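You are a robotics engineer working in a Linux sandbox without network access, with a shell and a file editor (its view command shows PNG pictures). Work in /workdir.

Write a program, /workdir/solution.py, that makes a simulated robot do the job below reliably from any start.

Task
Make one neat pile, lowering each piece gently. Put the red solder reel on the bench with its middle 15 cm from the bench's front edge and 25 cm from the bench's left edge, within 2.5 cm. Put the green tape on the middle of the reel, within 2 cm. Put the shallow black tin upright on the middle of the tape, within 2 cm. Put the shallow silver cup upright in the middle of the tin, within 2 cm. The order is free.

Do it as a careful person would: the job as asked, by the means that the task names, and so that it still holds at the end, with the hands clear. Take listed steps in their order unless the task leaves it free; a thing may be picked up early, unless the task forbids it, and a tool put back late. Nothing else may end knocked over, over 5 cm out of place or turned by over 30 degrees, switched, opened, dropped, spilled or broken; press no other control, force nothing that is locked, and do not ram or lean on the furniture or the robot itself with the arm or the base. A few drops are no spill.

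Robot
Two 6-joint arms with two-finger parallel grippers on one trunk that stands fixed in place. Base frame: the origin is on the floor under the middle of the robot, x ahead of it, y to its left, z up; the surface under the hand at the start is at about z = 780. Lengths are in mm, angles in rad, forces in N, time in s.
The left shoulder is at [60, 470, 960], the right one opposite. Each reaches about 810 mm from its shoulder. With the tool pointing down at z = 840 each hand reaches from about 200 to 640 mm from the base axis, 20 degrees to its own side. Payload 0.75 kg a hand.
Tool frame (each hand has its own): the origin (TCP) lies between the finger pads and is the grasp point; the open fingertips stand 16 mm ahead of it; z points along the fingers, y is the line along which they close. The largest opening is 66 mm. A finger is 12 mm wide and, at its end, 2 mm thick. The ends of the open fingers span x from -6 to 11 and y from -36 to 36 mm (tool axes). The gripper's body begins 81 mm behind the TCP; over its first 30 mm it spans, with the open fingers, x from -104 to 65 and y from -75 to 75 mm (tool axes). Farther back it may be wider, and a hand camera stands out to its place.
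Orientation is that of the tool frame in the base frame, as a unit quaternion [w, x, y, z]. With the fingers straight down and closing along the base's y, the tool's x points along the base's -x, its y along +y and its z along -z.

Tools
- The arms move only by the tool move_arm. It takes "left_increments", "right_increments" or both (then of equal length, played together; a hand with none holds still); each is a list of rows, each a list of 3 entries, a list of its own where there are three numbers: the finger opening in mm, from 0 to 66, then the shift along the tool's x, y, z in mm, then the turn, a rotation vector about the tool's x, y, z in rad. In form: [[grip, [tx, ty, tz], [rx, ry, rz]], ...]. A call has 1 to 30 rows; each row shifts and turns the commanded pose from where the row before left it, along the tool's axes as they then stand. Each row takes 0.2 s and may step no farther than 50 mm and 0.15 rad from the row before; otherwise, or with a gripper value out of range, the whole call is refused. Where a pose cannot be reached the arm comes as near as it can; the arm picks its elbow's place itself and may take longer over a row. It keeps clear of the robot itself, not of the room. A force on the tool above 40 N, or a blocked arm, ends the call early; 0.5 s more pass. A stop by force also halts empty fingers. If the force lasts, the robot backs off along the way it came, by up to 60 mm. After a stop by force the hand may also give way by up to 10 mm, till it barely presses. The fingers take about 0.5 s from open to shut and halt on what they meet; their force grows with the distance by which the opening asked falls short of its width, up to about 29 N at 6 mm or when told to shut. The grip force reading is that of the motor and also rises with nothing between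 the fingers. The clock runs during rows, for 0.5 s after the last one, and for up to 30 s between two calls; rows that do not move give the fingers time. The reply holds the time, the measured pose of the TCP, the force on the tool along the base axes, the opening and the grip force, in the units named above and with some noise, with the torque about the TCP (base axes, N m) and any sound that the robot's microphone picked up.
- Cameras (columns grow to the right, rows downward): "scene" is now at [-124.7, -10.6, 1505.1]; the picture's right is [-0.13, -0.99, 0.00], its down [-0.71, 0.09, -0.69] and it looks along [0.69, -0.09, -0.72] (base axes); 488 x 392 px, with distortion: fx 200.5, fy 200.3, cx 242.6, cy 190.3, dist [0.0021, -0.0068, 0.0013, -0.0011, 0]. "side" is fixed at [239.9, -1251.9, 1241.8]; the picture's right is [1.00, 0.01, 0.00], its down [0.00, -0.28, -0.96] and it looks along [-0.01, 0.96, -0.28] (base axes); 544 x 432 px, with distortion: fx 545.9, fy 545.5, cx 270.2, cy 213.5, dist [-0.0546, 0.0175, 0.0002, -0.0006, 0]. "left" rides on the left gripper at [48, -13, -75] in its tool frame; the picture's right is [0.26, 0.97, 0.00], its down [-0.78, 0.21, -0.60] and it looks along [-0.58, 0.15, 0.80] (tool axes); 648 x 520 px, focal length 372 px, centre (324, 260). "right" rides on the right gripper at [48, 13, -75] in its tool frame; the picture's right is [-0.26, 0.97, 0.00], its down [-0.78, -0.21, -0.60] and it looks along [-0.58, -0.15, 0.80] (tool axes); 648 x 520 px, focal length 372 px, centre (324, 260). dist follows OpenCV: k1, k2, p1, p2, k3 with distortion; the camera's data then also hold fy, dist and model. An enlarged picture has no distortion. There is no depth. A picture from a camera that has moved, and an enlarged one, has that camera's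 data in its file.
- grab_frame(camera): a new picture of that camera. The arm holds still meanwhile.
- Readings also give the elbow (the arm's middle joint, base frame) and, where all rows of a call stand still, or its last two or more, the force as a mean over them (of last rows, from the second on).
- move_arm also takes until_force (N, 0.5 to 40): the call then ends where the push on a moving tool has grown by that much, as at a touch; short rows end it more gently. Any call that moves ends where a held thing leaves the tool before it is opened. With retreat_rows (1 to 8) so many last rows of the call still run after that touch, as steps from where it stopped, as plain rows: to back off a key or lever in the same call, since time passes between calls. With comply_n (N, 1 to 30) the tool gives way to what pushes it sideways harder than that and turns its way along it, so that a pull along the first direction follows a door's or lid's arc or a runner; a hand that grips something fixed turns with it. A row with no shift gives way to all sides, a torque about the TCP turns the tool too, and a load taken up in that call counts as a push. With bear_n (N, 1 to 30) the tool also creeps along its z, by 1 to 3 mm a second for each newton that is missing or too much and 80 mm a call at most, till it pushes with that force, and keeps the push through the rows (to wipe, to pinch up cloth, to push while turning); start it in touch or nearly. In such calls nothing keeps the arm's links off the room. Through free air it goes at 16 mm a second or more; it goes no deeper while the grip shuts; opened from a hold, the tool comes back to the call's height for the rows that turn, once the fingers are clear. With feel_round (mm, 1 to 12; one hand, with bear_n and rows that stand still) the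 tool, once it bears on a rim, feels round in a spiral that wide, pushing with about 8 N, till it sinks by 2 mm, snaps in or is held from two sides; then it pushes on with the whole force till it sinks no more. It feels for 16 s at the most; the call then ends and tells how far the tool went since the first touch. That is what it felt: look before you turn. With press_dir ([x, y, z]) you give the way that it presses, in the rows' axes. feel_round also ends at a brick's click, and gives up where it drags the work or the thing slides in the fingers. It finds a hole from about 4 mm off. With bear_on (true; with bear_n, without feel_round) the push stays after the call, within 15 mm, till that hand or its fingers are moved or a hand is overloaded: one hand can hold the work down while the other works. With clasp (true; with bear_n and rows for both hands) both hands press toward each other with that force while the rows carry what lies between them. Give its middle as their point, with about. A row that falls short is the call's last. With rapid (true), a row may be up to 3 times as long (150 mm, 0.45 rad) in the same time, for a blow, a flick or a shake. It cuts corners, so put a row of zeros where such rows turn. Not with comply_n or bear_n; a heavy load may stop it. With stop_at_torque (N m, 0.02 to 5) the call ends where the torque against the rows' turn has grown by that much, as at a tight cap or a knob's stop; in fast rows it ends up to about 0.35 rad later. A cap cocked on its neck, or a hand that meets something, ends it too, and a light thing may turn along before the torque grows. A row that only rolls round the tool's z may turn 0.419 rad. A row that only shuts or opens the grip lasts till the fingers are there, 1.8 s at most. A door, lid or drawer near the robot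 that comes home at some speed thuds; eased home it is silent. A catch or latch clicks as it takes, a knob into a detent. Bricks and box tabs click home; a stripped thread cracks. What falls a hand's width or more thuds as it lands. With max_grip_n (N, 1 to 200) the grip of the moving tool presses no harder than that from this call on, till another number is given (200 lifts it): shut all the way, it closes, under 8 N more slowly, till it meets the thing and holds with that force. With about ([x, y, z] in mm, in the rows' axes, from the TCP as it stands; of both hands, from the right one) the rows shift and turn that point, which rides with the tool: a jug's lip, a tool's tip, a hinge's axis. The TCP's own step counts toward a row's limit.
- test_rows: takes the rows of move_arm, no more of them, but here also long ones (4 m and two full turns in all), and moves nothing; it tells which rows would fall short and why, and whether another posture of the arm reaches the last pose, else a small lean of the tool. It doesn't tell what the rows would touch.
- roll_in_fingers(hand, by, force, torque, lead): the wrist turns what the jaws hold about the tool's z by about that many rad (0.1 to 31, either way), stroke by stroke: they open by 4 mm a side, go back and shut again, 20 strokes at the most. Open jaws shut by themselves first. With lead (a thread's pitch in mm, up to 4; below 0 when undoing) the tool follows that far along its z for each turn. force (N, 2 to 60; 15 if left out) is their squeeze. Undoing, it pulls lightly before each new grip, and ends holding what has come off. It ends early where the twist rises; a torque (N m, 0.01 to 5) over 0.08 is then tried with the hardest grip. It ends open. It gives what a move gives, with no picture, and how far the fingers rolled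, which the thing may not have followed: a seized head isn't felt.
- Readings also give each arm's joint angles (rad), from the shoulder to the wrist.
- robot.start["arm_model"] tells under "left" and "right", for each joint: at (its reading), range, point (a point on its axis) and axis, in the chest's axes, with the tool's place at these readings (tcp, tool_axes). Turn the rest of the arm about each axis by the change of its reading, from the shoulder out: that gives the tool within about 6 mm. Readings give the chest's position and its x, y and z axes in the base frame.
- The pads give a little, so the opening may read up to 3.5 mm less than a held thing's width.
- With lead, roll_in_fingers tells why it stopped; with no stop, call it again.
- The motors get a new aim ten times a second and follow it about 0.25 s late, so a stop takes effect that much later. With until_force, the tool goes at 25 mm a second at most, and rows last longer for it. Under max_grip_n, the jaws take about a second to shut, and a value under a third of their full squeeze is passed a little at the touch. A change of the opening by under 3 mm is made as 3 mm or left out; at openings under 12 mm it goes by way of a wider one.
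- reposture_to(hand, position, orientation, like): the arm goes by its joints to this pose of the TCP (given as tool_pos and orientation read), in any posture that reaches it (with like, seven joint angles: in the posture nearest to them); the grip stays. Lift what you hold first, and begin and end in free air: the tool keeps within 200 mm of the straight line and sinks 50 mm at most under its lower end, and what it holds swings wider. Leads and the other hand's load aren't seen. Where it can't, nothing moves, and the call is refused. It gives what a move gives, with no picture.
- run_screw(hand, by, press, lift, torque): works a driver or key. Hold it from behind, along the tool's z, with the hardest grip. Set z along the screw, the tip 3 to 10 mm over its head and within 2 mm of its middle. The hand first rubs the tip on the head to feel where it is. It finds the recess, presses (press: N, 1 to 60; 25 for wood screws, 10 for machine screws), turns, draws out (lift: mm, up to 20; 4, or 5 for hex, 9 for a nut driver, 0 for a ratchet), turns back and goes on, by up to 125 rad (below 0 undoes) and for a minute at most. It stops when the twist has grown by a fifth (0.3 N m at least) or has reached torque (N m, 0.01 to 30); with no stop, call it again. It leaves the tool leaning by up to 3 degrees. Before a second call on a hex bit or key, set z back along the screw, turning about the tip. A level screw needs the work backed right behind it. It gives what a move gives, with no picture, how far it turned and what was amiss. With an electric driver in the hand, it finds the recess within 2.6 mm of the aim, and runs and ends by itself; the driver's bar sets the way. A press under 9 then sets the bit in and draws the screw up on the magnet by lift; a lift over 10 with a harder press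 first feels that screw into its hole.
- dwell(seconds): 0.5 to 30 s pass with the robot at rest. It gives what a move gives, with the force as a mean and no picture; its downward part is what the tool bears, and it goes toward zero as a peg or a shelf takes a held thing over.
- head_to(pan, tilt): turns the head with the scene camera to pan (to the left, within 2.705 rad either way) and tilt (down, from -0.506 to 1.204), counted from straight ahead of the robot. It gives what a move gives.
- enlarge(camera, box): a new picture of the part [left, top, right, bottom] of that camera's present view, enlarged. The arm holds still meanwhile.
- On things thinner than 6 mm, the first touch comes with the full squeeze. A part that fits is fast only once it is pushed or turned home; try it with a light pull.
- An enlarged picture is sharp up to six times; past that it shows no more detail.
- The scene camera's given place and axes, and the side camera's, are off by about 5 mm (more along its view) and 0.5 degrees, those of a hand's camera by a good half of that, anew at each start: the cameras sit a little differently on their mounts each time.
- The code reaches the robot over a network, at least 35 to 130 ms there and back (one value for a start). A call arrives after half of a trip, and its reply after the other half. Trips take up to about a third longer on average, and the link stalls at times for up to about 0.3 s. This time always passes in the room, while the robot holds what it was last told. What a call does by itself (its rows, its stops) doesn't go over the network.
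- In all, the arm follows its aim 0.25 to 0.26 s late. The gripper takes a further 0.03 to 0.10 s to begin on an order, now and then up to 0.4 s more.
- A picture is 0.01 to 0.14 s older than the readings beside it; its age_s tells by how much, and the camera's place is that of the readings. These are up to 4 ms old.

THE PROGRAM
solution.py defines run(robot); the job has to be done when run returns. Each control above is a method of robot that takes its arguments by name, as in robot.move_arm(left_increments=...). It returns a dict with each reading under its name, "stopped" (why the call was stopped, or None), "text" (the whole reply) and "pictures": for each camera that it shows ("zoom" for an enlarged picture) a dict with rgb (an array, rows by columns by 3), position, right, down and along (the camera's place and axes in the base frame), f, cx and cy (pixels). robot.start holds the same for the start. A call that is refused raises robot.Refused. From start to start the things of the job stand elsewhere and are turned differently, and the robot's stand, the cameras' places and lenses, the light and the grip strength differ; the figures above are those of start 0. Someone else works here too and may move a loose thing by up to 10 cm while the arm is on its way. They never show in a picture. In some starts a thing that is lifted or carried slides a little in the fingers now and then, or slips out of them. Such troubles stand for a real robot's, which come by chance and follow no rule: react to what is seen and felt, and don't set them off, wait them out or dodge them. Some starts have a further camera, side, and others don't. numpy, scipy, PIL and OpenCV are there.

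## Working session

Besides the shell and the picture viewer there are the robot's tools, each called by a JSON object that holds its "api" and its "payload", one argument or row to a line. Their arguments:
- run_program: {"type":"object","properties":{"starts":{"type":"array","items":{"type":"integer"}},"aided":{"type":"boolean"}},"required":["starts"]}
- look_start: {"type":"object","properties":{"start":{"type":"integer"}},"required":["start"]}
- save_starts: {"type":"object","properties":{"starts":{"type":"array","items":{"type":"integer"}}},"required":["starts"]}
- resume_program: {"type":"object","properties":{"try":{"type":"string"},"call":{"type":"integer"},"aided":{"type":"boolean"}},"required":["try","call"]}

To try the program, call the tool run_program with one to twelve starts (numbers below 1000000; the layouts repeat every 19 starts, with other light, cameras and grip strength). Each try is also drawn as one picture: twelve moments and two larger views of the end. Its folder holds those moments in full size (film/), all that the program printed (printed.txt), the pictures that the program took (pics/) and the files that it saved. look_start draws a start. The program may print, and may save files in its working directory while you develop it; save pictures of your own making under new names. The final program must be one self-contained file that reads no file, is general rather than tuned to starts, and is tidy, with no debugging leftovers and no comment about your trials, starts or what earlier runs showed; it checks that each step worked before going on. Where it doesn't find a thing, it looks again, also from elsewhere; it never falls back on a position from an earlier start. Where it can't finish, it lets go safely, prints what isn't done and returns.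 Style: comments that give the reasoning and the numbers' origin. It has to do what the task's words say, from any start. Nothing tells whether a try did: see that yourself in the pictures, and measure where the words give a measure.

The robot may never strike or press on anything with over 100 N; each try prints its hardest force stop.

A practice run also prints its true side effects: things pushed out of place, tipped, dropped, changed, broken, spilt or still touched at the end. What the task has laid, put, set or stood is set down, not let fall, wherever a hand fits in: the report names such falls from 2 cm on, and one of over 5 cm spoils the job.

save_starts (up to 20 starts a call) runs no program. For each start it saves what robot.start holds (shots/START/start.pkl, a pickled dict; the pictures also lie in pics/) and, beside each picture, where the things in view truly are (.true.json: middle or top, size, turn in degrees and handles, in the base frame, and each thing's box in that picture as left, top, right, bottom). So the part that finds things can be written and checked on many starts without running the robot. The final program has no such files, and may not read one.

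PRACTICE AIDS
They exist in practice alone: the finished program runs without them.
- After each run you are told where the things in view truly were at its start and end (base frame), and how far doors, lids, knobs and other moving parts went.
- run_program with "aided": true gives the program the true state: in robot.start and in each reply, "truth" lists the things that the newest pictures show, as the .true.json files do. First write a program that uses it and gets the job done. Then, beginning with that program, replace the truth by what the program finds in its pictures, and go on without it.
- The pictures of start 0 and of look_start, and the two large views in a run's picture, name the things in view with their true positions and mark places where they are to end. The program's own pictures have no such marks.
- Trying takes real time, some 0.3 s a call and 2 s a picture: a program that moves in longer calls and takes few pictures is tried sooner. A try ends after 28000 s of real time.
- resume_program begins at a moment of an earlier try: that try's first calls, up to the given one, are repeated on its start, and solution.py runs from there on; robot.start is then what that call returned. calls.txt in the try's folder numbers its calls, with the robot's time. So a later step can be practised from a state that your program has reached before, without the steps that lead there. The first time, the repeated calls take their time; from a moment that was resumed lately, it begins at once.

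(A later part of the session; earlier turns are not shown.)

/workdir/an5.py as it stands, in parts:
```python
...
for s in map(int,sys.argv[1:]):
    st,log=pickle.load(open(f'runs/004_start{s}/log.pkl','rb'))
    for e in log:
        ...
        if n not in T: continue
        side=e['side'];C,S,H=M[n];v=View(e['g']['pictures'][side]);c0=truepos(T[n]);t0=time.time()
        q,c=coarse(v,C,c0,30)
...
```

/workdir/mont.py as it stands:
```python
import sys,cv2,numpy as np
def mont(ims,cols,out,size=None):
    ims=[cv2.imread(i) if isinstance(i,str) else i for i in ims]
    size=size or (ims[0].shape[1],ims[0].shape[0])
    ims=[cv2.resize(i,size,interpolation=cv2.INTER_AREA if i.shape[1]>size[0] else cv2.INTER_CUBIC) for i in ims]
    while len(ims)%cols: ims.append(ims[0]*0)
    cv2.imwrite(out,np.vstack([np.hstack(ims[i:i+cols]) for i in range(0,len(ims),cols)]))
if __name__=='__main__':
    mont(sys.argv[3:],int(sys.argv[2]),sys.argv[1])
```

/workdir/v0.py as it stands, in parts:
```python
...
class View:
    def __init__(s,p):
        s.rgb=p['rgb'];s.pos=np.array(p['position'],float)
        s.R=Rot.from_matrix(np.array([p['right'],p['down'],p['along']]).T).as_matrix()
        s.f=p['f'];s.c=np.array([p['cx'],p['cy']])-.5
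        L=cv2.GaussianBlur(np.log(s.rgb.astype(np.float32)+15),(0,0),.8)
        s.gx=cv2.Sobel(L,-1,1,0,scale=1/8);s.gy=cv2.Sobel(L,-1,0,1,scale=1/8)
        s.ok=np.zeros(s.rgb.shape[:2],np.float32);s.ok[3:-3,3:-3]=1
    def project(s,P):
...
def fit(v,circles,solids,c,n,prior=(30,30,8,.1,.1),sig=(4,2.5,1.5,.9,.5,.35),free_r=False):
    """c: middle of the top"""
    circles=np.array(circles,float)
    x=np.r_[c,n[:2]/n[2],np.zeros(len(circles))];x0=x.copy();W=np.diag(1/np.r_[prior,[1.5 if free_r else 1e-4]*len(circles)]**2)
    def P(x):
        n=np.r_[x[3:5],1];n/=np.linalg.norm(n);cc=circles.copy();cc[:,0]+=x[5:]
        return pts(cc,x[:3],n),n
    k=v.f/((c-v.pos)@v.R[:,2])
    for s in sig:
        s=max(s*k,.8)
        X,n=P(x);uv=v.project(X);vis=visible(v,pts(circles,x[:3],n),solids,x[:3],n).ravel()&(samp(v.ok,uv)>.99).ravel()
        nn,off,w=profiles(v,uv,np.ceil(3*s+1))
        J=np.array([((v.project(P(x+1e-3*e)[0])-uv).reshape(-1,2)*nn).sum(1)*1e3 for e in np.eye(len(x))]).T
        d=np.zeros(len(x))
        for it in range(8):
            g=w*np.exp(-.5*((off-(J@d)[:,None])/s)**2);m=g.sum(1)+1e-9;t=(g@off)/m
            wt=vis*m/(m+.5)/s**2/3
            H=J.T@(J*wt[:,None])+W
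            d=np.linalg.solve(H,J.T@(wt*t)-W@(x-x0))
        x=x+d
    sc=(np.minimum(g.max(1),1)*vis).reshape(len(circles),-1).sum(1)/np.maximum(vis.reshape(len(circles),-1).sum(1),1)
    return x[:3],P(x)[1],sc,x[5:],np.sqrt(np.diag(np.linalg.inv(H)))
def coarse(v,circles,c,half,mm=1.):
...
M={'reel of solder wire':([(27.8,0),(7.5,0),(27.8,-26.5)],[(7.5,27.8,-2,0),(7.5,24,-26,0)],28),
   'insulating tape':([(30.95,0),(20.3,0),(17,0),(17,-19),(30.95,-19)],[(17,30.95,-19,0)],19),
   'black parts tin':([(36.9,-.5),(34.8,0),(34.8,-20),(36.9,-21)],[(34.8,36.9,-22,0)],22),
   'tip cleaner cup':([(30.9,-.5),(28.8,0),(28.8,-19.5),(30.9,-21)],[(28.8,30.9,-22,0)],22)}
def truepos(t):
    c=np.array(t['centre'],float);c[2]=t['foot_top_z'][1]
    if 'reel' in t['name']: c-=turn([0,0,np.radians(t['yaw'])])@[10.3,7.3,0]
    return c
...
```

```bash
cd /workdir; python3 - <<'E'
s=open('v0.py').read()
s=s.replace("""        L=cv2.GaussianBlur(np.log(s.rgb.astype(np.float32)+15),(0,0),.8)
        s.gx=cv2.Sobel(L,-1,1,0,scale=1/8);s.gy=cv2.Sobel(L,-1,0,1,scale=1/8)
""","""        L=cv2.GaussianBlur(s.rgb.astype(np.float32),(0,0),.7);B=cv2.GaussianBlur(L.mean(2),(0,0),6)[...,None]+15
        s.gx=cv2.Sobel(L,-1,1,0,scale=1/8)/B;s.gy=cv2.Sobel(L,-1,0,1,scale=1/8)/B
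""")
s=s.replace("np.zeros(len(circles))];x0","np.zeros(2*len(circles))];x0").replace("[1.5 if free_r else 1e-4]*len(circles)]","[1.5 if free_r else 1e-4]*2*len(circles)]").replace("cc[:,0]+=x[5:]","cc+=x[5:].reshape(-1,2)")
s=s.replace("    return x[:3],P(x)[1],sc,","    fit.last=(H-W,J.T@(wt*(t-J@d)))\n    return x[:3],P(x)[1],sc,")
open('v0.py','w').write(s)
E
cat > an6.py <<'E'
import pickle,sys,time
from v0 import *
np.set_printoptions(suppress=True,linewidth=200,precision=2)
up=np.array([0,0,1.])
M['black parts tin']=([(36.9,-.5),(34.8,0),(34.8,-19.5),(36.9,-21)],*M['black parts tin'][1:])
M['tip cleaner cup']=([(30.9,-.5),(28.8,0),(28.8,-18.5),(30.9,-21)],*M['tip cleaner cup'][1:])
D={n:[] for n in M}
for s in (1,2,4,6,10,13):
    st,log=pickle.load(open(f'runs/004_start{s}/log.pkl','rb'))
    for e in log:
        n=e['tag'].replace('zoom ','')
        if n not in M or 'g' not in e: continue
        T={t['name']:t for t in e['g']['truth']}
        if n not in T: continue
        p=list(e['g']['pictures'].values())[0];q,c=coarse(View(p),M[n][0],truepos(T[n]),30)
        D[n].append((p,c,'zoom' in e['tag']))
for n,(C,S,H) in M.items():
    C=np.array(C,float)
    for it in range(5):
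        A=0;b=0;scs=[]
        for p,c,z in D[n]:
            pr=np.array((30,30,8,.005,.005) if z else (30,30,8,.1,.1))
            c,nn,sc,dr,sd=fit(View(p),C,S,c,up,prior=pr,sig=(1.5,1,.6,.4))
            Hh,g=fit.last;Hp=Hh[:5,:5]+np.diag(1/pr**2.)
            A=A+Hh[5:,5:]-Hh[5:,:5]@np.linalg.solve(Hp,Hh[:5,5:]);b=b+g[5:];scs.append(sc)
        W=np.ones(len(b))*5.;W[0]=1e9;W[3]=1e9
        C+=1.3*np.linalg.solve(A+np.diag(W),b).reshape(-1,2)
        if it in(0,3,4):print(n[:8],C.tolist().__repr__() and C.ravel(),np.mean(scs,0))
E
time python3 an6.py
```

```text
reel of  [ 27.8    0.18   7.5   -0.    27.84 -26.5 ] [0.9  0.85 0.81]
reel of  [ 27.8    0.17   7.5   -0.    27.84 -26.47] [0.9  0.85 0.83]
reel of  [ 27.8    0.17   7.5    0.    27.84 -26.47] [0.9  0.85 0.83]
insulati [ 30.95   0.04  20.31   0.    17.04  -0.02  17.13 -18.84  30.81 -19.16] [0.95 0.94 0.95 0.81 0.72]
insulati [ 30.95   0.07  20.3    0.    17.04   0.01  17.17 -18.89  30.84 -18.99] [0.95 0.94 0.96 0.8  0.72]
insulati [ 30.95   0.07  20.3    0.    17.04   0.01  17.11 -18.77  30.88 -18.86] [0.95 0.94 0.96 0.83 0.74]
black pa [ 36.9   -0.18  34.87   0.    34.62 -19.93  36.86 -20.88] [0.65 0.73 0.55 0.38]
black pa [ 36.9    0.01  34.88   0.    33.87 -18.95  36.69 -20.8 ] [0.69 0.82 0.82 0.11]
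black pa [ 36.9    0.01  34.87   0.    33.84 -18.9   36.71 -20.75] [0.7  0.83 0.82 0.11]
tip clea [ 30.9   -0.25  28.74  -0.    28.74 -18.34  30.55 -21.34] [0.86 0.78 0.61 0.47]
tip clea [ 30.9   -0.26  28.75  -0.    28.75 -18.32  30.69 -22.01] [0.87 0.78 0.63 0.07]
tip clea [ 30.9   -0.23  28.76  -0.    28.77 -18.42  30.31 -22.9 ] [0.87 0.78 0.62 0.18]
real	0m45.005s
user	0m44.577s
sys	0m0.530s
```

```bash
mkdir -p /workdir/src; cd /workdir; cat > src/1_base.py <<'E'
"""Piles the solder reel, the tape, the tin and the cup at the asked place on the bench.

The cup goes into the tin while that stands on the bench, where its tight fit cannot upset
the pile. The two then go on top together, held by both walls.

The head camera tells roughly where the pieces are and checks each step. The arms' readings
are off by up to a centimetre and some degrees, so every grasp and every setting down is
steered by the hand's own camera. All pieces are round and of known size: fitting their
circles to the edges of one picture gives their place and their tilt.

Lengths are in mm and angles in rad.
"""
from typing import NamedTuple

import cv2
import numpy as np
from scipy.ndimage import maximum_filter, uniform_filter1d
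from scipy.optimize import minimize
from scipy.spatial.transform import Rotation

BENCH_Z = 780.0
FROM_FRONT, FROM_LEFT = 150.0, 250.0  # the place that the task gives for the reel
UP = np.array([0.0, 0.0, 1.0])


class Shape(NamedTuple):
    """A round piece. Circles are (radius, height over its top), measured in close pictures."""
    name: str
    colour: str
    height: float
    outer: float
    inner: float
    edges: tuple  # circles that show as edges
    skin: tuple   # circles on which its colour shows


REEL = Shape("reel", "red", 28, 27.8, 7.5,
             ((27.8, 0), (7.5, 0), (27.8, -26.5)), ((18, 0), (26.5, -26)))
TAPE = Shape("tape", "green", 19, 30.9, 17,
             ((30.9, 0), (20.3, 0), (17, 0), (17, -18.9), (30.9, -19)), ((25.5, 0), (30.9, -14)))
TIN = Shape("tin", "black", 22, 36.9, 34.9,
            ((36.9, 0), (34.9, 0), (33.85, -18.9), (36.9, -21)), ((34.5, -9), (36.9, -10)))
CUP = Shape("cup", "silver", 22, 30.9, 28.75,
            ((30.9, -0.2), (28.75, 0), (28.75, -18.4), (30.9, -21.3)), ((29.8, 0),))
TIN_FLOOR = 3.0  # thickness of the tin's floor


class Spot(NamedTuple):
    """Where a piece is: the middle of its top, and its axis."""
    shape: Shape
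    top: np.ndarray
    axis: np.ndarray = UP

    @property
    def foot(self):
        return self.top - self.shape.height * self.axis

    @property
    def tilt(self):
        return np.arccos(min(self.axis[2], 1.0))

    def shifted(self, by):
        return self._replace(top=self.top + by)

    def points(self, circles):
        """Points round the given circles of the piece: circles by points by 3."""
        axes = swing(UP, self.axis)
        return np.array([self.top + (r * RING + h * UP) @ axes.T for r, h in circles])


class Setback(Exception):
    """A step did not work. The job goes on from a new look at the bench."""


# ---------------------------------------------------------------- geometry

ANGLES = np.linspace(0, 2 * np.pi, 120, endpoint=False)
RING = np.column_stack([np.cos(ANGLES), np.sin(ANGLES), 0 * ANGLES])


def unit(v):
    return v / (np.linalg.norm(v, axis=-1, keepdims=True) + 1e-12)


def turn(rotvec):
    return Rotation.from_rotvec(rotvec).as_matrix()


def rotvec(matrix):
    return Rotation.from_matrix(matrix).as_rotvec()


def swing(a, b):
    """The smallest turn that takes direction a to direction b."""
    across = np.cross(a, b)
    return turn(unit(across) * np.arctan2(np.linalg.norm(across), a @ b))


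def apart(a, b):
    """Distance as seen from above."""
    return np.linalg.norm((a - b)[..., :2], axis=-1)


E
cat > src/2_vision.py <<'E'
# ---------------------------------------------------------------- pictures

def sample(image, pixels):
    """The image's values at an array of pixel positions; zero outside the image."""
    flat = pixels.reshape(-1, 2).astype(np.float32)
    # remap takes at most 32767 rows and columns, so the list is folded.
    folded = np.concatenate([flat, np.zeros((-len(flat) % 1000, 2), np.float32)])
    values = cv2.remap(image, folded.reshape(-1, 1000, 2), None, cv2.INTER_LINEAR)
    return values.reshape(len(folded), -1)[:len(flat)].reshape(pixels.shape[:-1] + image.shape[2:])


def gradients(rgb, blur):
    """Slopes along x and y as a share of the local brightness, so that shade does not matter."""
    smooth = cv2.GaussianBlur(rgb, (0, 0), blur)
    level = cv2.GaussianBlur(smooth.mean(axis=2), (0, 0), 6)[..., None] + 15
    return cv2.Sobel(smooth, -1, 1, 0) / (8 * level), cv2.Sobel(smooth, -1, 0, 1) / (8 * level)


GRAIN = 0.02  # slopes up to this come from the mat's weave and the camera's grain


class View:
    """A picture without distortion, and the pose of its camera."""

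    def __init__(self, picture):
        self.rgb = np.asarray(picture["rgb"], np.float32)
        self.position = np.array(picture["position"], float)
        self.axes = turn(rotvec(np.column_stack([picture[k] for k in ("right", "down", "along")])))
        self.f = picture["f"]
        self.centre = np.array([picture["cx"], picture["cy"]]) - 0.5
        self.gx, self.gy = gradients(self.rgb, 0.7)
        self.free = np.zeros(self.rgb.shape[:2], np.float32)  # 1 where nothing is in the way
        self.free[3:-3, 3:-3] = 1

    def project(self, points):
        local = (points - self.position) @ self.axes
        return self.centre + self.f * local[..., :2] / np.maximum(local[..., 2:], 1)

    def scale(self, point):
        """Pixels per mm at a point."""
        return self.f / max((point - self.position) @ self.axes[:, 2], 1)

    def turn_about(self, point, rotation):
        self.position = point + rotation @ (self.position - point)
        self.axes = rotation @ self.axes

    def hide(self, points):
        """Leaves the outline of these points, and 3 pixels round it, out of later fits."""
        hull = cv2.convexHull(self.project(points).reshape(-1, 2).round().astype(np.int32))
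        cv2.fillConvexPoly(self.free, hull, 0)
        cv2.polylines(self.free, [hull], True, 0, 6)

    def hide_piece(self, spot, depth=None):
        depth = spot.shape.height if depth is None else depth
        self.hide(spot.points([(spot.shape.outer, 0), (spot.shape.outer, -depth)]))

    def shows(self, points):
        return sample(self.free, self.project(points)) > 0.99

    def unshaded(self, spot, circles):
        """Which points of these circles the piece itself leaves in sight."""
        eye = (self.position - spot.top) @ swing(UP, spot.axis)
        rows = []
        for r, h in circles:
            ray = eye - (r * RING + h * UP)
            at_top = apart(r * RING, ray * h / ray[:, 2:])  # where the ray passes the top
            if h > -1:
                rows.append(np.ones(len(RING), bool))
            elif r <= spot.shape.inner:
                rows.append(at_top < spot.shape.inner - 0.7)
            else:
                rows.append((at_top > spot.shape.outer + 0.7) & ((ray * RING).sum(axis=1) > 0))
        return np.array(rows)


def normals(pixels):
    along = unit(np.roll(pixels, -1, axis=1) - np.roll(pixels, 1, axis=1))
    return np.stack([along[..., 1], -along[..., 0]], axis=-1)


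def edge_peaks(view, pixels, span):
    """Looks across projected circles: the offsets tried, and how surely an edge lies at each."""
    across = normals(pixels)[:, :, None]
    offsets = np.arange(-span, span + 0.1, 0.5)
    probes = pixels[:, :, None] + across * offsets[:, None]
    gx, gy = sample(view.gx, probes), sample(view.gy, probes)
    right = uniform_filter1d(gx * across[..., :1] + gy * across[..., 1:], 3, axis=1, mode="wrap")
    right = (right ** 2).mean(axis=-1)
    wrong = ((gx * across[..., 1:] - gy * across[..., :1]) ** 2).mean(axis=-1)
    peak = right >= maximum_filter(right, (1, 1, 3))
    sure = right / (right + 4 * wrong + GRAIN ** 2) * peak * (sample(view.free, probes) > 0.99)
    return offsets, sure.reshape(-1, len(offsets))


def refine(view, spot, loose_z, loose_tilt, axis=None):
    """Pulls a piece's circles onto the edges near them, through ever narrower windows.

    loose_z and loose_tilt tell how far its height and its axis (or the one given) are in
    doubt. Returns the piece and the share of its visible circles that lies on edges.
    """
    circles = spot.shape.edges
    axis = spot.axis if axis is None else axis
    axes = swing(UP, axis)
    prior = np.diag(np.array([20, 20, loose_z, loose_tilt, loose_tilt], float) ** -2)

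    def posed(x):
        return Spot(spot.shape, spot.top + x[:3], axes @ unit(np.array([x[3], x[4], 1])))

    x = np.concatenate([np.zeros(3), (spot.axis @ axes)[:2] / (spot.axis @ axis)])
    for window in (1.6, 1.1, 0.8, 0.55, 0.4, 0.3):  # mm; the thin walls are 2 mm wide
        window = max(window * view.scale(spot.top), 0.8)
        points = posed(x).points(circles)
        pixels = view.project(points)
        seen = (view.unshaded(posed(x), circles) & view.shows(points)).ravel()
        offsets, sure = edge_peaks(view, pixels, np.ceil(3 * window + 1))
        moved = np.array([view.project(posed(x + 1e-3 * e).points(circles)) for e in np.eye(5)])
        slopes = 1e3 * ((moved - pixels) * normals(pixels)).sum(axis=-1).reshape(5, -1).T
        step = np.zeros(5)
        for _ in range(8):
            pull = sure * np.exp(-0.5 * ((offsets - (slopes @ step)[:, None]) / window) ** 2)
            total = pull.sum(axis=1) + 1e-9
            # Three neighbours share one smoothed slope, so each counts a third.
            weight = seen * total / (total + 0.5) / (3 * window ** 2)
            step = np.linalg.solve(slopes.T @ (slopes * weight[:, None]) + prior,
                                   slopes.T @ (weight * (pull @ offsets) / total) - prior @ x)
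        x += step
    return posed(x), (pull.max(axis=1) * seen).sum() / max(seen.sum(), 35)


def search(view, spot, reach, depths=(0,), keep=3):
    """The likeliest places of a piece within reach (in x, y) of a spot, on a grid.

    depths are shifts along the line of sight that are tried too.
    """
    reach = np.broadcast_to(reach, 2)
    pitch = max(1.0, np.sqrt(reach.prod()) / 100)
    gx, gy = gradients(view.rgb, max(0.7, 0.5 * pitch * view.scale(spot.top)))
    # An edge's direction as a doubled angle, so that light-to-dark and dark-to-light agree.
    strength = (gx ** 2 + gy ** 2).mean(axis=2) + GRAIN ** 2
    field = np.dstack([(gx ** 2 - gy ** 2).mean(axis=2) / strength,
                       (2 * gx * gy).mean(axis=2) / strength, np.ones_like(strength)])
    field *= view.free[..., None]
    xs, ys = (np.arange(-r, r + 0.1, pitch) for r in reach)
    shifts = np.stack(np.meshgrid(xs, ys, [0.0], indexing="ij"), axis=-1)[:, :, 0]
    found = []
    for depth in depths:
        middle = spot.shifted(depth * unit(spot.top - view.position))
        points = middle.points(spot.shape.edges)
        chosen = view.unshaded(middle, spot.shape.edges) & (np.arange(len(RING)) % 3 == 0)
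        sums = np.zeros(shifts.shape[:2] + (2,))
        for point, (nx, ny) in zip(points[chosen], normals(view.project(points))[chosen]):
            values = sample(field, view.project(point + shifts))
            sums += values @ np.array([[nx * nx - ny * ny, 0], [2 * nx * ny, 0], [0, 1]])
        score = sums[..., 0] / (sums[..., 1] + 15)  # the 15 holds back scraps of a circle
        peaks = np.argwhere(score >= maximum_filter(score, 5))
        peaks = sorted(map(tuple, peaks), key=lambda i: -score[i])[:4 * keep]
        found += [(score[i], middle.shifted(shifts[i])) for i in peaks]
    found.sort(key=lambda pair: -pair[0])
    return [place for _, place in found if has_colour(view, place)][:keep]


def has_colour(view, spot):
    """Whether most of what shows of a piece at this spot has that piece's colour."""
    points = spot.points(spot.shape.skin)
    points = points[view.unshaded(spot, spot.shape.skin) & view.shows(points)]
    if len(points) < 10:
        return False
    r, g, b = sample(view.rgb, view.project(points)).T + 5
    # Glare pales red and green to a lead of 20 %; a colour cast gives the mat up to 10 %.
    red, green = r > 1.17 * np.maximum(g, b), g > 1.12 * np.maximum(r, b)
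    grey, mat = (r + g + b) / 3, np.median(view.rgb[::4, ::4]) + 5
    fits = {"red": red, "green": green,
            "black": ~red & ~green & (grey < 1.1 * mat),
            "silver": ~red & ~green & (grey > 0.9 * mat)}
    return fits[spot.shape.colour].mean() > 0.5


GOOD_FIT = 0.45  # pieces score 0.55 to 0.95, chance patterns up to 0.35


def find(view, spot, reach, loose_z, loose_tilt):
    """The piece as the picture shows it near a spot, or None."""
    steps = int(round(1.5 * loose_z * view.scale(spot.top) * spot.shape.outer
                      / np.linalg.norm(spot.top - view.position) / 3))  # 3 px of radius each
    depths = np.linspace(-1.5, 1.5, 2 * steps + 1) * loose_z if steps else (0,)
    best, best_score = None, GOOD_FIT
    for place in search(view, spot, reach, depths):
        place, score = refine(view, place, loose_z, loose_tilt)
        if score > best_score and abs(place.top[2] - spot.top[2]) < 2.5 * loose_z + 1 \
                and has_colour(view, place):
            best, best_score = place, score
    return best


def bench_edge(view, origin, outward, reach, length):
    """The first long straight edge met on going outward from a point on the bench's top.

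    Returns its distance and its outward direction, or None.
    """
    along = np.cross(UP, outward)
    out, run = np.arange(0.0, reach), np.arange(-length / 2, length / 2)
    grid = origin + out[None, :, None] * outward + run[:, None, None] * along
    gx, gy = gradients(sample(view.rgb, view.project(grid)), 1.2)
    free = cv2.erode(view.shows(grid).astype(np.float32), np.ones((7, 7)))
    right = (cv2.blur(gx, (1, 7)) ** 2).mean(axis=2)
    sure = free * right / (right + 4 * (cv2.blur(gy, (1, 7)) ** 2).mean(axis=2) + GRAIN ** 2)
    both = np.dstack([sure * (right >= maximum_filter(right, (1, 3))), free]).astype(np.float32)
    both[..., 0] = cv2.dilate(both[..., 0], np.ones((1, 2)))
    leans = np.arange(-0.16, 0.161, 0.004)  # the bench's turn and the camera's error together
    score = []
    for lean in leans:
        pixels = np.stack(np.broadcast_arrays(out + lean * run[:, None],
                                              run[:, None] - run[0]), axis=-1)
        hits, seen = sample(both, pixels).sum(axis=0).T
        score.append(hits / np.maximum(seen, 0.5 * length))
    best = np.max(score, axis=0)
    lines = np.flatnonzero((best > 0.4) & (best >= maximum_filter(best, 5)))
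    if not len(lines):
        return None
    # The rounded edge darkens some mm before it ends: its outermost line is the true one.
    line = lines[lines <= lines[0] + 10][-1]
    lean = leans[np.argmax(np.array(score)[:, line])]
    return out[line] / np.hypot(1, lean), unit(outward - lean * along)


E
cat > t1.py <<'E'
import pickle,sys,time
exec(open('src/1_base.py').read()+open('src/2_vision.py').read())
from v0 import truepos
from mont import mont
np.set_printoptions(suppress=True,linewidth=200,precision=1)
SH={'reel of solder wire':REEL,'insulating tape':TAPE,'black parts tin':TIN,'tip cleaner cup':CUP}
ims=[]
for s in (1,2,4,6,10,13):
    st,log=pickle.load(open(f'runs/004_start{s}/log.pkl','rb'))
    T={t['name']:t for t in log[2]['g']['truth']+st['truth']}
    front=T['bench front strip']['top'][0]-115;left=T['bench front strip']['top'][1]+770
    E={e['tag']:e for e in log}
    v=View(E['wide']['g']['pictures']['zoom']);ims.append(v.rgb[...,::-1].astype(np.uint8))
    for n,sh in SH.items():
        t0=time.time();c=search(v,Spot(sh,np.array([380,-60,780+sh.height])),(200,400),keep=3)
        print(s,sh.name,[(int(apart(p.top,truepos(T[n]))),round(refine(v,p,10,.01)[1],2)) for p in c],round(time.time()-t0,1),end=' | ')
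    print()
    tape=find(v,Spot(TAPE,truepos(T['insulating tape'])),25,10,.01)
    for tag in('wide','wideL'):
        v=View(E[tag]['g']['pictures']['zoom'])
        r=bench_edge(v,np.array([400,50,780.]),np.array([0,1.,0]),350,300)
        print('  left',tag,r and (round(50+r[0]-left-(tape.top[1]-truepos(T['insulating tape'])[1]),1),r[1]*100), tape.top-truepos(T['insulating tape']))
    for e in log:
        if e['tag']!='edge':continue
        v=View(e['g']['pictures'][e['side']]);T={t['name']:t for t in e['g']['truth']}
        ns=[n for n in SH if n in T and v.shows(truepos(T[n]))]
        n=min(ns,key=lambda n:np.linalg.norm(truepos(T[n])-v.position));c0=truepos(T[n])
        p=find(v,Spot(SH[n],c0),45,8,.07)
        if p is None: print('  none',n);continue
        v.turn_about(p.top,swing(p.axis,UP));o=p.top-UP*p.shape.height
        r=bench_edge(v,o,np.array([-1.,0,0]),300,300)
        print('  front',e['side'],n[-4:],int(np.linalg.norm(c0-v.position)),r and (round(r[0]-(c0[0]-front),1),r[1]*100))
mont(ims,3,'pics/a.png')
E
python3 t1.py
```

```text
1 reel [(6, np.float64(0.74)), (15, np.float64(0.41)), (21, np.float64(0.36))] 0.3 | 1 tape [(6, np.float64(0.84))] 0.5 | 1 tin [(6, np.float64(0.68)), (285, np.float64(0.41)), (14, np.float64(0.52))] 0.4 | 1 cup [(6, np.float64(0.61))] 0.4 | 
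  left wide (np.float64(-2.7), array([  0., 100.,   0.])) [-6.4 -6.3  7.7]
  left wideL (np.float64(-2.7), array([  0., 100.,   0.])) [-6.4 -6.3  7.7]
  front left tape 288 (np.float64(-0.1), array([-99.6,   9.2,   0. ]))
  front left tape 242 (np.float64(68.5), array([-99.5,   9.6,   0. ]))
  front right  tin 293 (np.float64(2.7), array([-99.8,  -6. ,   0. ]))
  front right  cup 278 (np.float64(69.9), array([-99.9,  -5.2,   0. ]))
2 reel [(8, np.float64(0.77)), (19, np.float64(0.36)), (14, np.float64(0.3))] 0.3 | 2 tape [(7, np.float64(0.87)), (209, np.float64(0.25))] 0.4 | 2 tin [(9, np.float64(0.7)), (339, np.float64(0.4)), (22, np.float64(0.5))] 0.3 | 2 cup [(8, np.float64(0.64)), (14, np.float64(0.38))] 0.4 | 
  left wide (np.float64(-4.2), array([  0., 100.,   0.])) [-3.1  6.2  2.6]
  left wideL (np.float64(-3.2), array([  0., 100.,   0.])) [-3.1  6.2  2.6]
  front left tape 266 (np.float64(-2.0), array([-100.,    0.,    0.]))
  front left tape 229 (np.float64(-4.0), array([-100. ,    0.8,    0. ]))
  front right  tin 284 (np.float64(-0.5), array([-99.7,   8. ,   0. ]))
  front right  tin 230 (np.float64(0.5), array([-99.7,   8. ,   0. ]))
4 reel [(7, np.float64(0.71)), (23, np.float64(0.33)), (14, np.float64(0.32))] 0.4 | 4 tape [(8, np.float64(0.81))] 0.5 | 4 tin [(7, np.float64(0.65)), (341, np.float64(0.4)), (18, np.float64(0.47))] 0.4 | 4 cup [(7, np.float64(0.61))] 0.3 | 
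  left wide (np.float64(-1.1), array([  0., 100.,   0.])) [-2.4  6.1  9.6]
  left wideL (np.float64(-1.1), array([  0., 100.,   0.])) [-2.4  6.1  9.6]
  front left tape 272 (np.float64(-3.0), array([-100. ,    2.8,    0. ]))
  front left tape 233 (np.float64(-4.0), array([-100.,    2.,    0.]))
  front right  tin 284 (np.float64(0.9), array([-99.9,   3.6,   0. ]))
  front right  cup 249 (np.float64(-3.0), array([-100. ,    1.6,    0. ]))
6 reel [(14, np.float64(0.71)), (6, np.float64(0.37)), (31, np.float64(0.28))] 0.3 | 6 tape [(10, np.float64(0.82))] 0.3 | 6 tin [(16, np.float64(0.64)), (318, np.float64(0.4)), (312, np.float64(0.41))] 0.3 | 6 cup [(10, np.float64(0.64)), (529, np.float64(0.21))] 0.3 | 
  left wide (np.float64(-6.5), array([  0., 100.,   0.])) [-6.9 -4.5 -3.2]
  left wideL (np.float64(-6.5), array([  0.8, 100. ,   0. ])) [-6.9 -4.5 -3.2]
  front left tape 279 (np.float64(-0.1), array([-99.8,   6. ,   0. ]))
  front left tape 234 (np.float64(-2.1), array([-99.8,   6.4,   0. ]))
  front right  cup 276 (np.float64(-0.0), array([-100. ,   -1.6,    0. ]))
  front right  cup 228 (np.float64(2.0), array([-100. ,   -2.4,    0. ]))
10 reel [(10, np.float64(0.69)), (21, np.float64(0.34)), (20, np.float64(0.29))] 0.3 | 10 tape [(12, np.float64(0.81))] 0.4 | 10 tin [(10, np.float64(0.65)), (239, np.float64(0.39)), (220, np.float64(0.29))] 0.3 | 10 cup [(10, np.float64(0.57))] 0.3 | 
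  left wide (np.float64(-4.4), array([  0., 100.,   0.])) [  3.1 -12.6   3.9]
  left wideL (np.float64(-4.4), array([  0., 100.,   0.])) [  3.1 -12.6   3.9]
  front left tape 258 (np.float64(-3.0), array([-100. ,   -2.4,    0. ]))
  front left wire 228 (np.float64(-3.8), array([-100. ,   -1.6,    0. ]))
  front right  tin 330 (np.float64(-3.0), array([-100.,    0.,    0.]))
  front right  tin 257 (np.float64(20.0), array([-100.,    0.,    0.]))
13 reel [(9, np.float64(0.79)), (21, np.float64(0.31)), (13, np.float64(0.3))] 0.3 | 13 tape [(10, np.float64(0.81))] 0.4 | 13 tin [(8, np.float64(0.69)), (336, np.float64(0.35)), (135, np.float64(0.4))] 0.4 | 13 cup [(8, np.float64(0.63))] 0.3 | 
  left wide (np.float64(-6.2), array([  0., 100.,   0.])) [ 0.2 -9.8  0.9]
  left wideL (np.float64(-6.2), array([  0., 100.,   0.])) [ 0.2 -9.8  0.9]
  front left wire 252 (np.float64(-1.7), array([-100.,   -2.,    0.]))
  front left tape 252 (np.float64(-4.0), array([-100.,    0.,    0.]))
  front right  tin 288 (np.float64(-2.0), array([-100. ,   -0.8,    0. ]))
  front right  tin 230 (np.float64(-2.0), array([-100. ,   -0.8,    0. ]))
```

```bash
cd /workdir && ls -la . src runs && cat src/1_base.py
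```

```text
.:
total 17144
drwxr-xr-x  7 agent agent     4096 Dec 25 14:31 .
drwxr-xr-x 22 root  root      4096 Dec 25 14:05 ..
-rw-r--r--  1 agent agent 16176539 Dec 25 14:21 G.pkl
-rw-r--r--  1 agent agent      697 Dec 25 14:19 an1.py
-rw-r--r--  1 agent agent     1714 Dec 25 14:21 an2.py
-rw-r--r--  1 agent agent     2848 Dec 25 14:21 an3.py
-rw-r--r--  1 agent agent      790 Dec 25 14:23 an4.py
-rw-r--r--  1 agent agent     1249 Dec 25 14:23 an5.py
-rw-r--r--  1 agent agent     1363 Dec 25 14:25 an6.py
-rw-r--r--  1 agent agent  1277305 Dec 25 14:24 fits.pkl
-rw-r--r--  1 agent agent     1089 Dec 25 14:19 kin.py
-rw-r--r--  1 agent agent     1869 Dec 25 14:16 lib0.py
-rw-r--r--  1 agent agent      505 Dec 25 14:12 mont.py
-rw-r--r--  1 agent agent     8979 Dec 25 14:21 obs.pkl
drwxr-xr-x  2 agent agent     4096 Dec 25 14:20 pics
drwxr-xr-x 10 agent agent     4096 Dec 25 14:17 runs
drwxr-xr-x 21 agent agent     4096 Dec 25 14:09 shots
-rw-r--r--  1 agent agent     3799 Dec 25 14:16 solution.py
drwxr-xr-x  2 agent agent     4096 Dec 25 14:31 src
drwxr-xr-x  3 agent agent     4096 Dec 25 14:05 start0
-rw-r--r--  1 agent agent     1973 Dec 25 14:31 t1.py
-rw-r--r--  1 agent agent      844 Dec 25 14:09 tab.py
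-rw-r--r--  1 agent agent     5766 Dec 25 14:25 v0.py

runs:
total 40
drwxr-xr-x 10 agent agent 4096 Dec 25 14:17 .
drwxr-xr-x  7 agent agent 4096 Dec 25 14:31 ..
drwxr-xr-x  4 agent agent 4096 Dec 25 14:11 002_start0
drwxr-xr-x  4 agent agent 4096 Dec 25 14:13 003_start0
drwxr-xr-x  4 agent agent 4096 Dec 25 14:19 004_start1
drwxr-xr-x  4 agent agent 4096 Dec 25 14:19 004_start10
drwxr-xr-x  4 agent agent 4096 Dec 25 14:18 004_start13
drwxr-xr-x  4 agent agent 4096 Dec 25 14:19 004_start2
drwxr-xr-x  4 agent agent 4096 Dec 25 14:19 004_start4
drwxr-xr-x  4 agent agent 4096 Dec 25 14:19 004_start6

src:
total 24
drwxr-xr-x 2 agent agent  4096 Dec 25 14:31 .
drwxr-xr-x 7 agent agent  4096 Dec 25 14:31 ..
-rw-r--r-- 1 agent agent  3322 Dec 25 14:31 1_base.py
-rw-r--r-- 1 agent agent 11253 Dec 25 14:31 2_vision.py
"""Piles the solder reel, the tape, the tin and the cup at the asked place on the bench.

The cup goes into the tin while that stands on the bench, where its tight fit cannot upset
the pile. The two then go on top together, held by both walls.

The head camera tells roughly where the pieces are and checks each step. The arms' readings
are off by up to a centimetre and some degrees, so every grasp and every setting down is
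steered by the hand's own camera. All pieces are round and of known size: fitting their
circles to the edges of one picture gives their place and their tilt.

Lengths are in mm and angles in rad.
"""
from typing import NamedTuple

import cv2
import numpy as np
from scipy.ndimage import maximum_filter, uniform_filter1d
from scipy.optimize import minimize
from scipy.spatial.transform import Rotation

BENCH_Z = 780.0
FROM_FRONT, FROM_LEFT = 150.0, 250.0  # the place that the task gives for the reel
UP = np.array([0.0, 0.0, 1.0])


class Shape(NamedTuple):
    """A round piece. Circles are (radius, height over its top), measured in close pictures."""
    name: str
    colour: str
    height: float
    outer: float
    inner: float
    edges: tuple  # circles that show as edges
    skin: tuple   # circles on which its colour shows


REEL = Shape("reel", "red", 28, 27.8, 7.5,
             ((27.8, 0), (7.5, 0), (27.8, -26.5)), ((18, 0), (26.5, -26)))
TAPE = Shape("tape", "green", 19, 30.9, 17,
             ((30.9, 0), (20.3, 0), (17, 0), (17, -18.9), (30.9, -19)), ((25.5, 0), (30.9, -14)))
TIN = Shape("tin", "black", 22, 36.9, 34.9,
            ((36.9, 0), (34.9, 0), (33.85, -18.9), (36.9, -21)), ((34.5, -9), (36.9, -10)))
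CUP = Shape("cup", "silver", 22, 30.9, 28.75,
            ((30.9, -0.2), (28.75, 0), (28.75, -18.4), (30.9, -21.3)), ((29.8, 0),))
TIN_FLOOR = 3.0  # thickness of the tin's floor


class Spot(NamedTuple):
    """Where a piece is: the middle of its top, and its axis."""
    shape: Shape
    top: np.ndarray
    axis: np.ndarray = UP

    @property
    def foot(self):
        return self.top - self.shape.height * self.axis

    @property
    def tilt(self):
        return np.arccos(min(self.axis[2], 1.0))

    def shifted(self, by):
        return self._replace(top=self.top + by)

    def points(self, circles):
        """Points round the given circles of the piece: circles by points by 3."""
        axes = swing(UP, self.axis)
        return np.array([self.top + (r * RING + h * UP) @ axes.T for r, h in circles])


class Setback(Exception):
    """A step did not work. The job goes on from a new look at the bench."""


# ---------------------------------------------------------------- geometry

ANGLES = np.linspace(0, 2 * np.pi, 120, endpoint=False)
RING = np.column_stack([np.cos(ANGLES), np.sin(ANGLES), 0 * ANGLES])


def unit(v):
    return v / (np.linalg.norm(v, axis=-1, keepdims=True) + 1e-12)


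def turn(rotvec):
    return Rotation.from_rotvec(rotvec).as_matrix()


def rotvec(matrix):
    return Rotation.from_matrix(matrix).as_rotvec()


def swing(a, b):
    """The smallest turn that takes direction a to direction b."""
    across = np.cross(a, b)
    return turn(unit(across) * np.arctan2(np.linalg.norm(across), a @ b))


def apart(a, b):
    """Distance as seen from above."""
    return np.linalg.norm((a - b)[..., :2], axis=-1)
```

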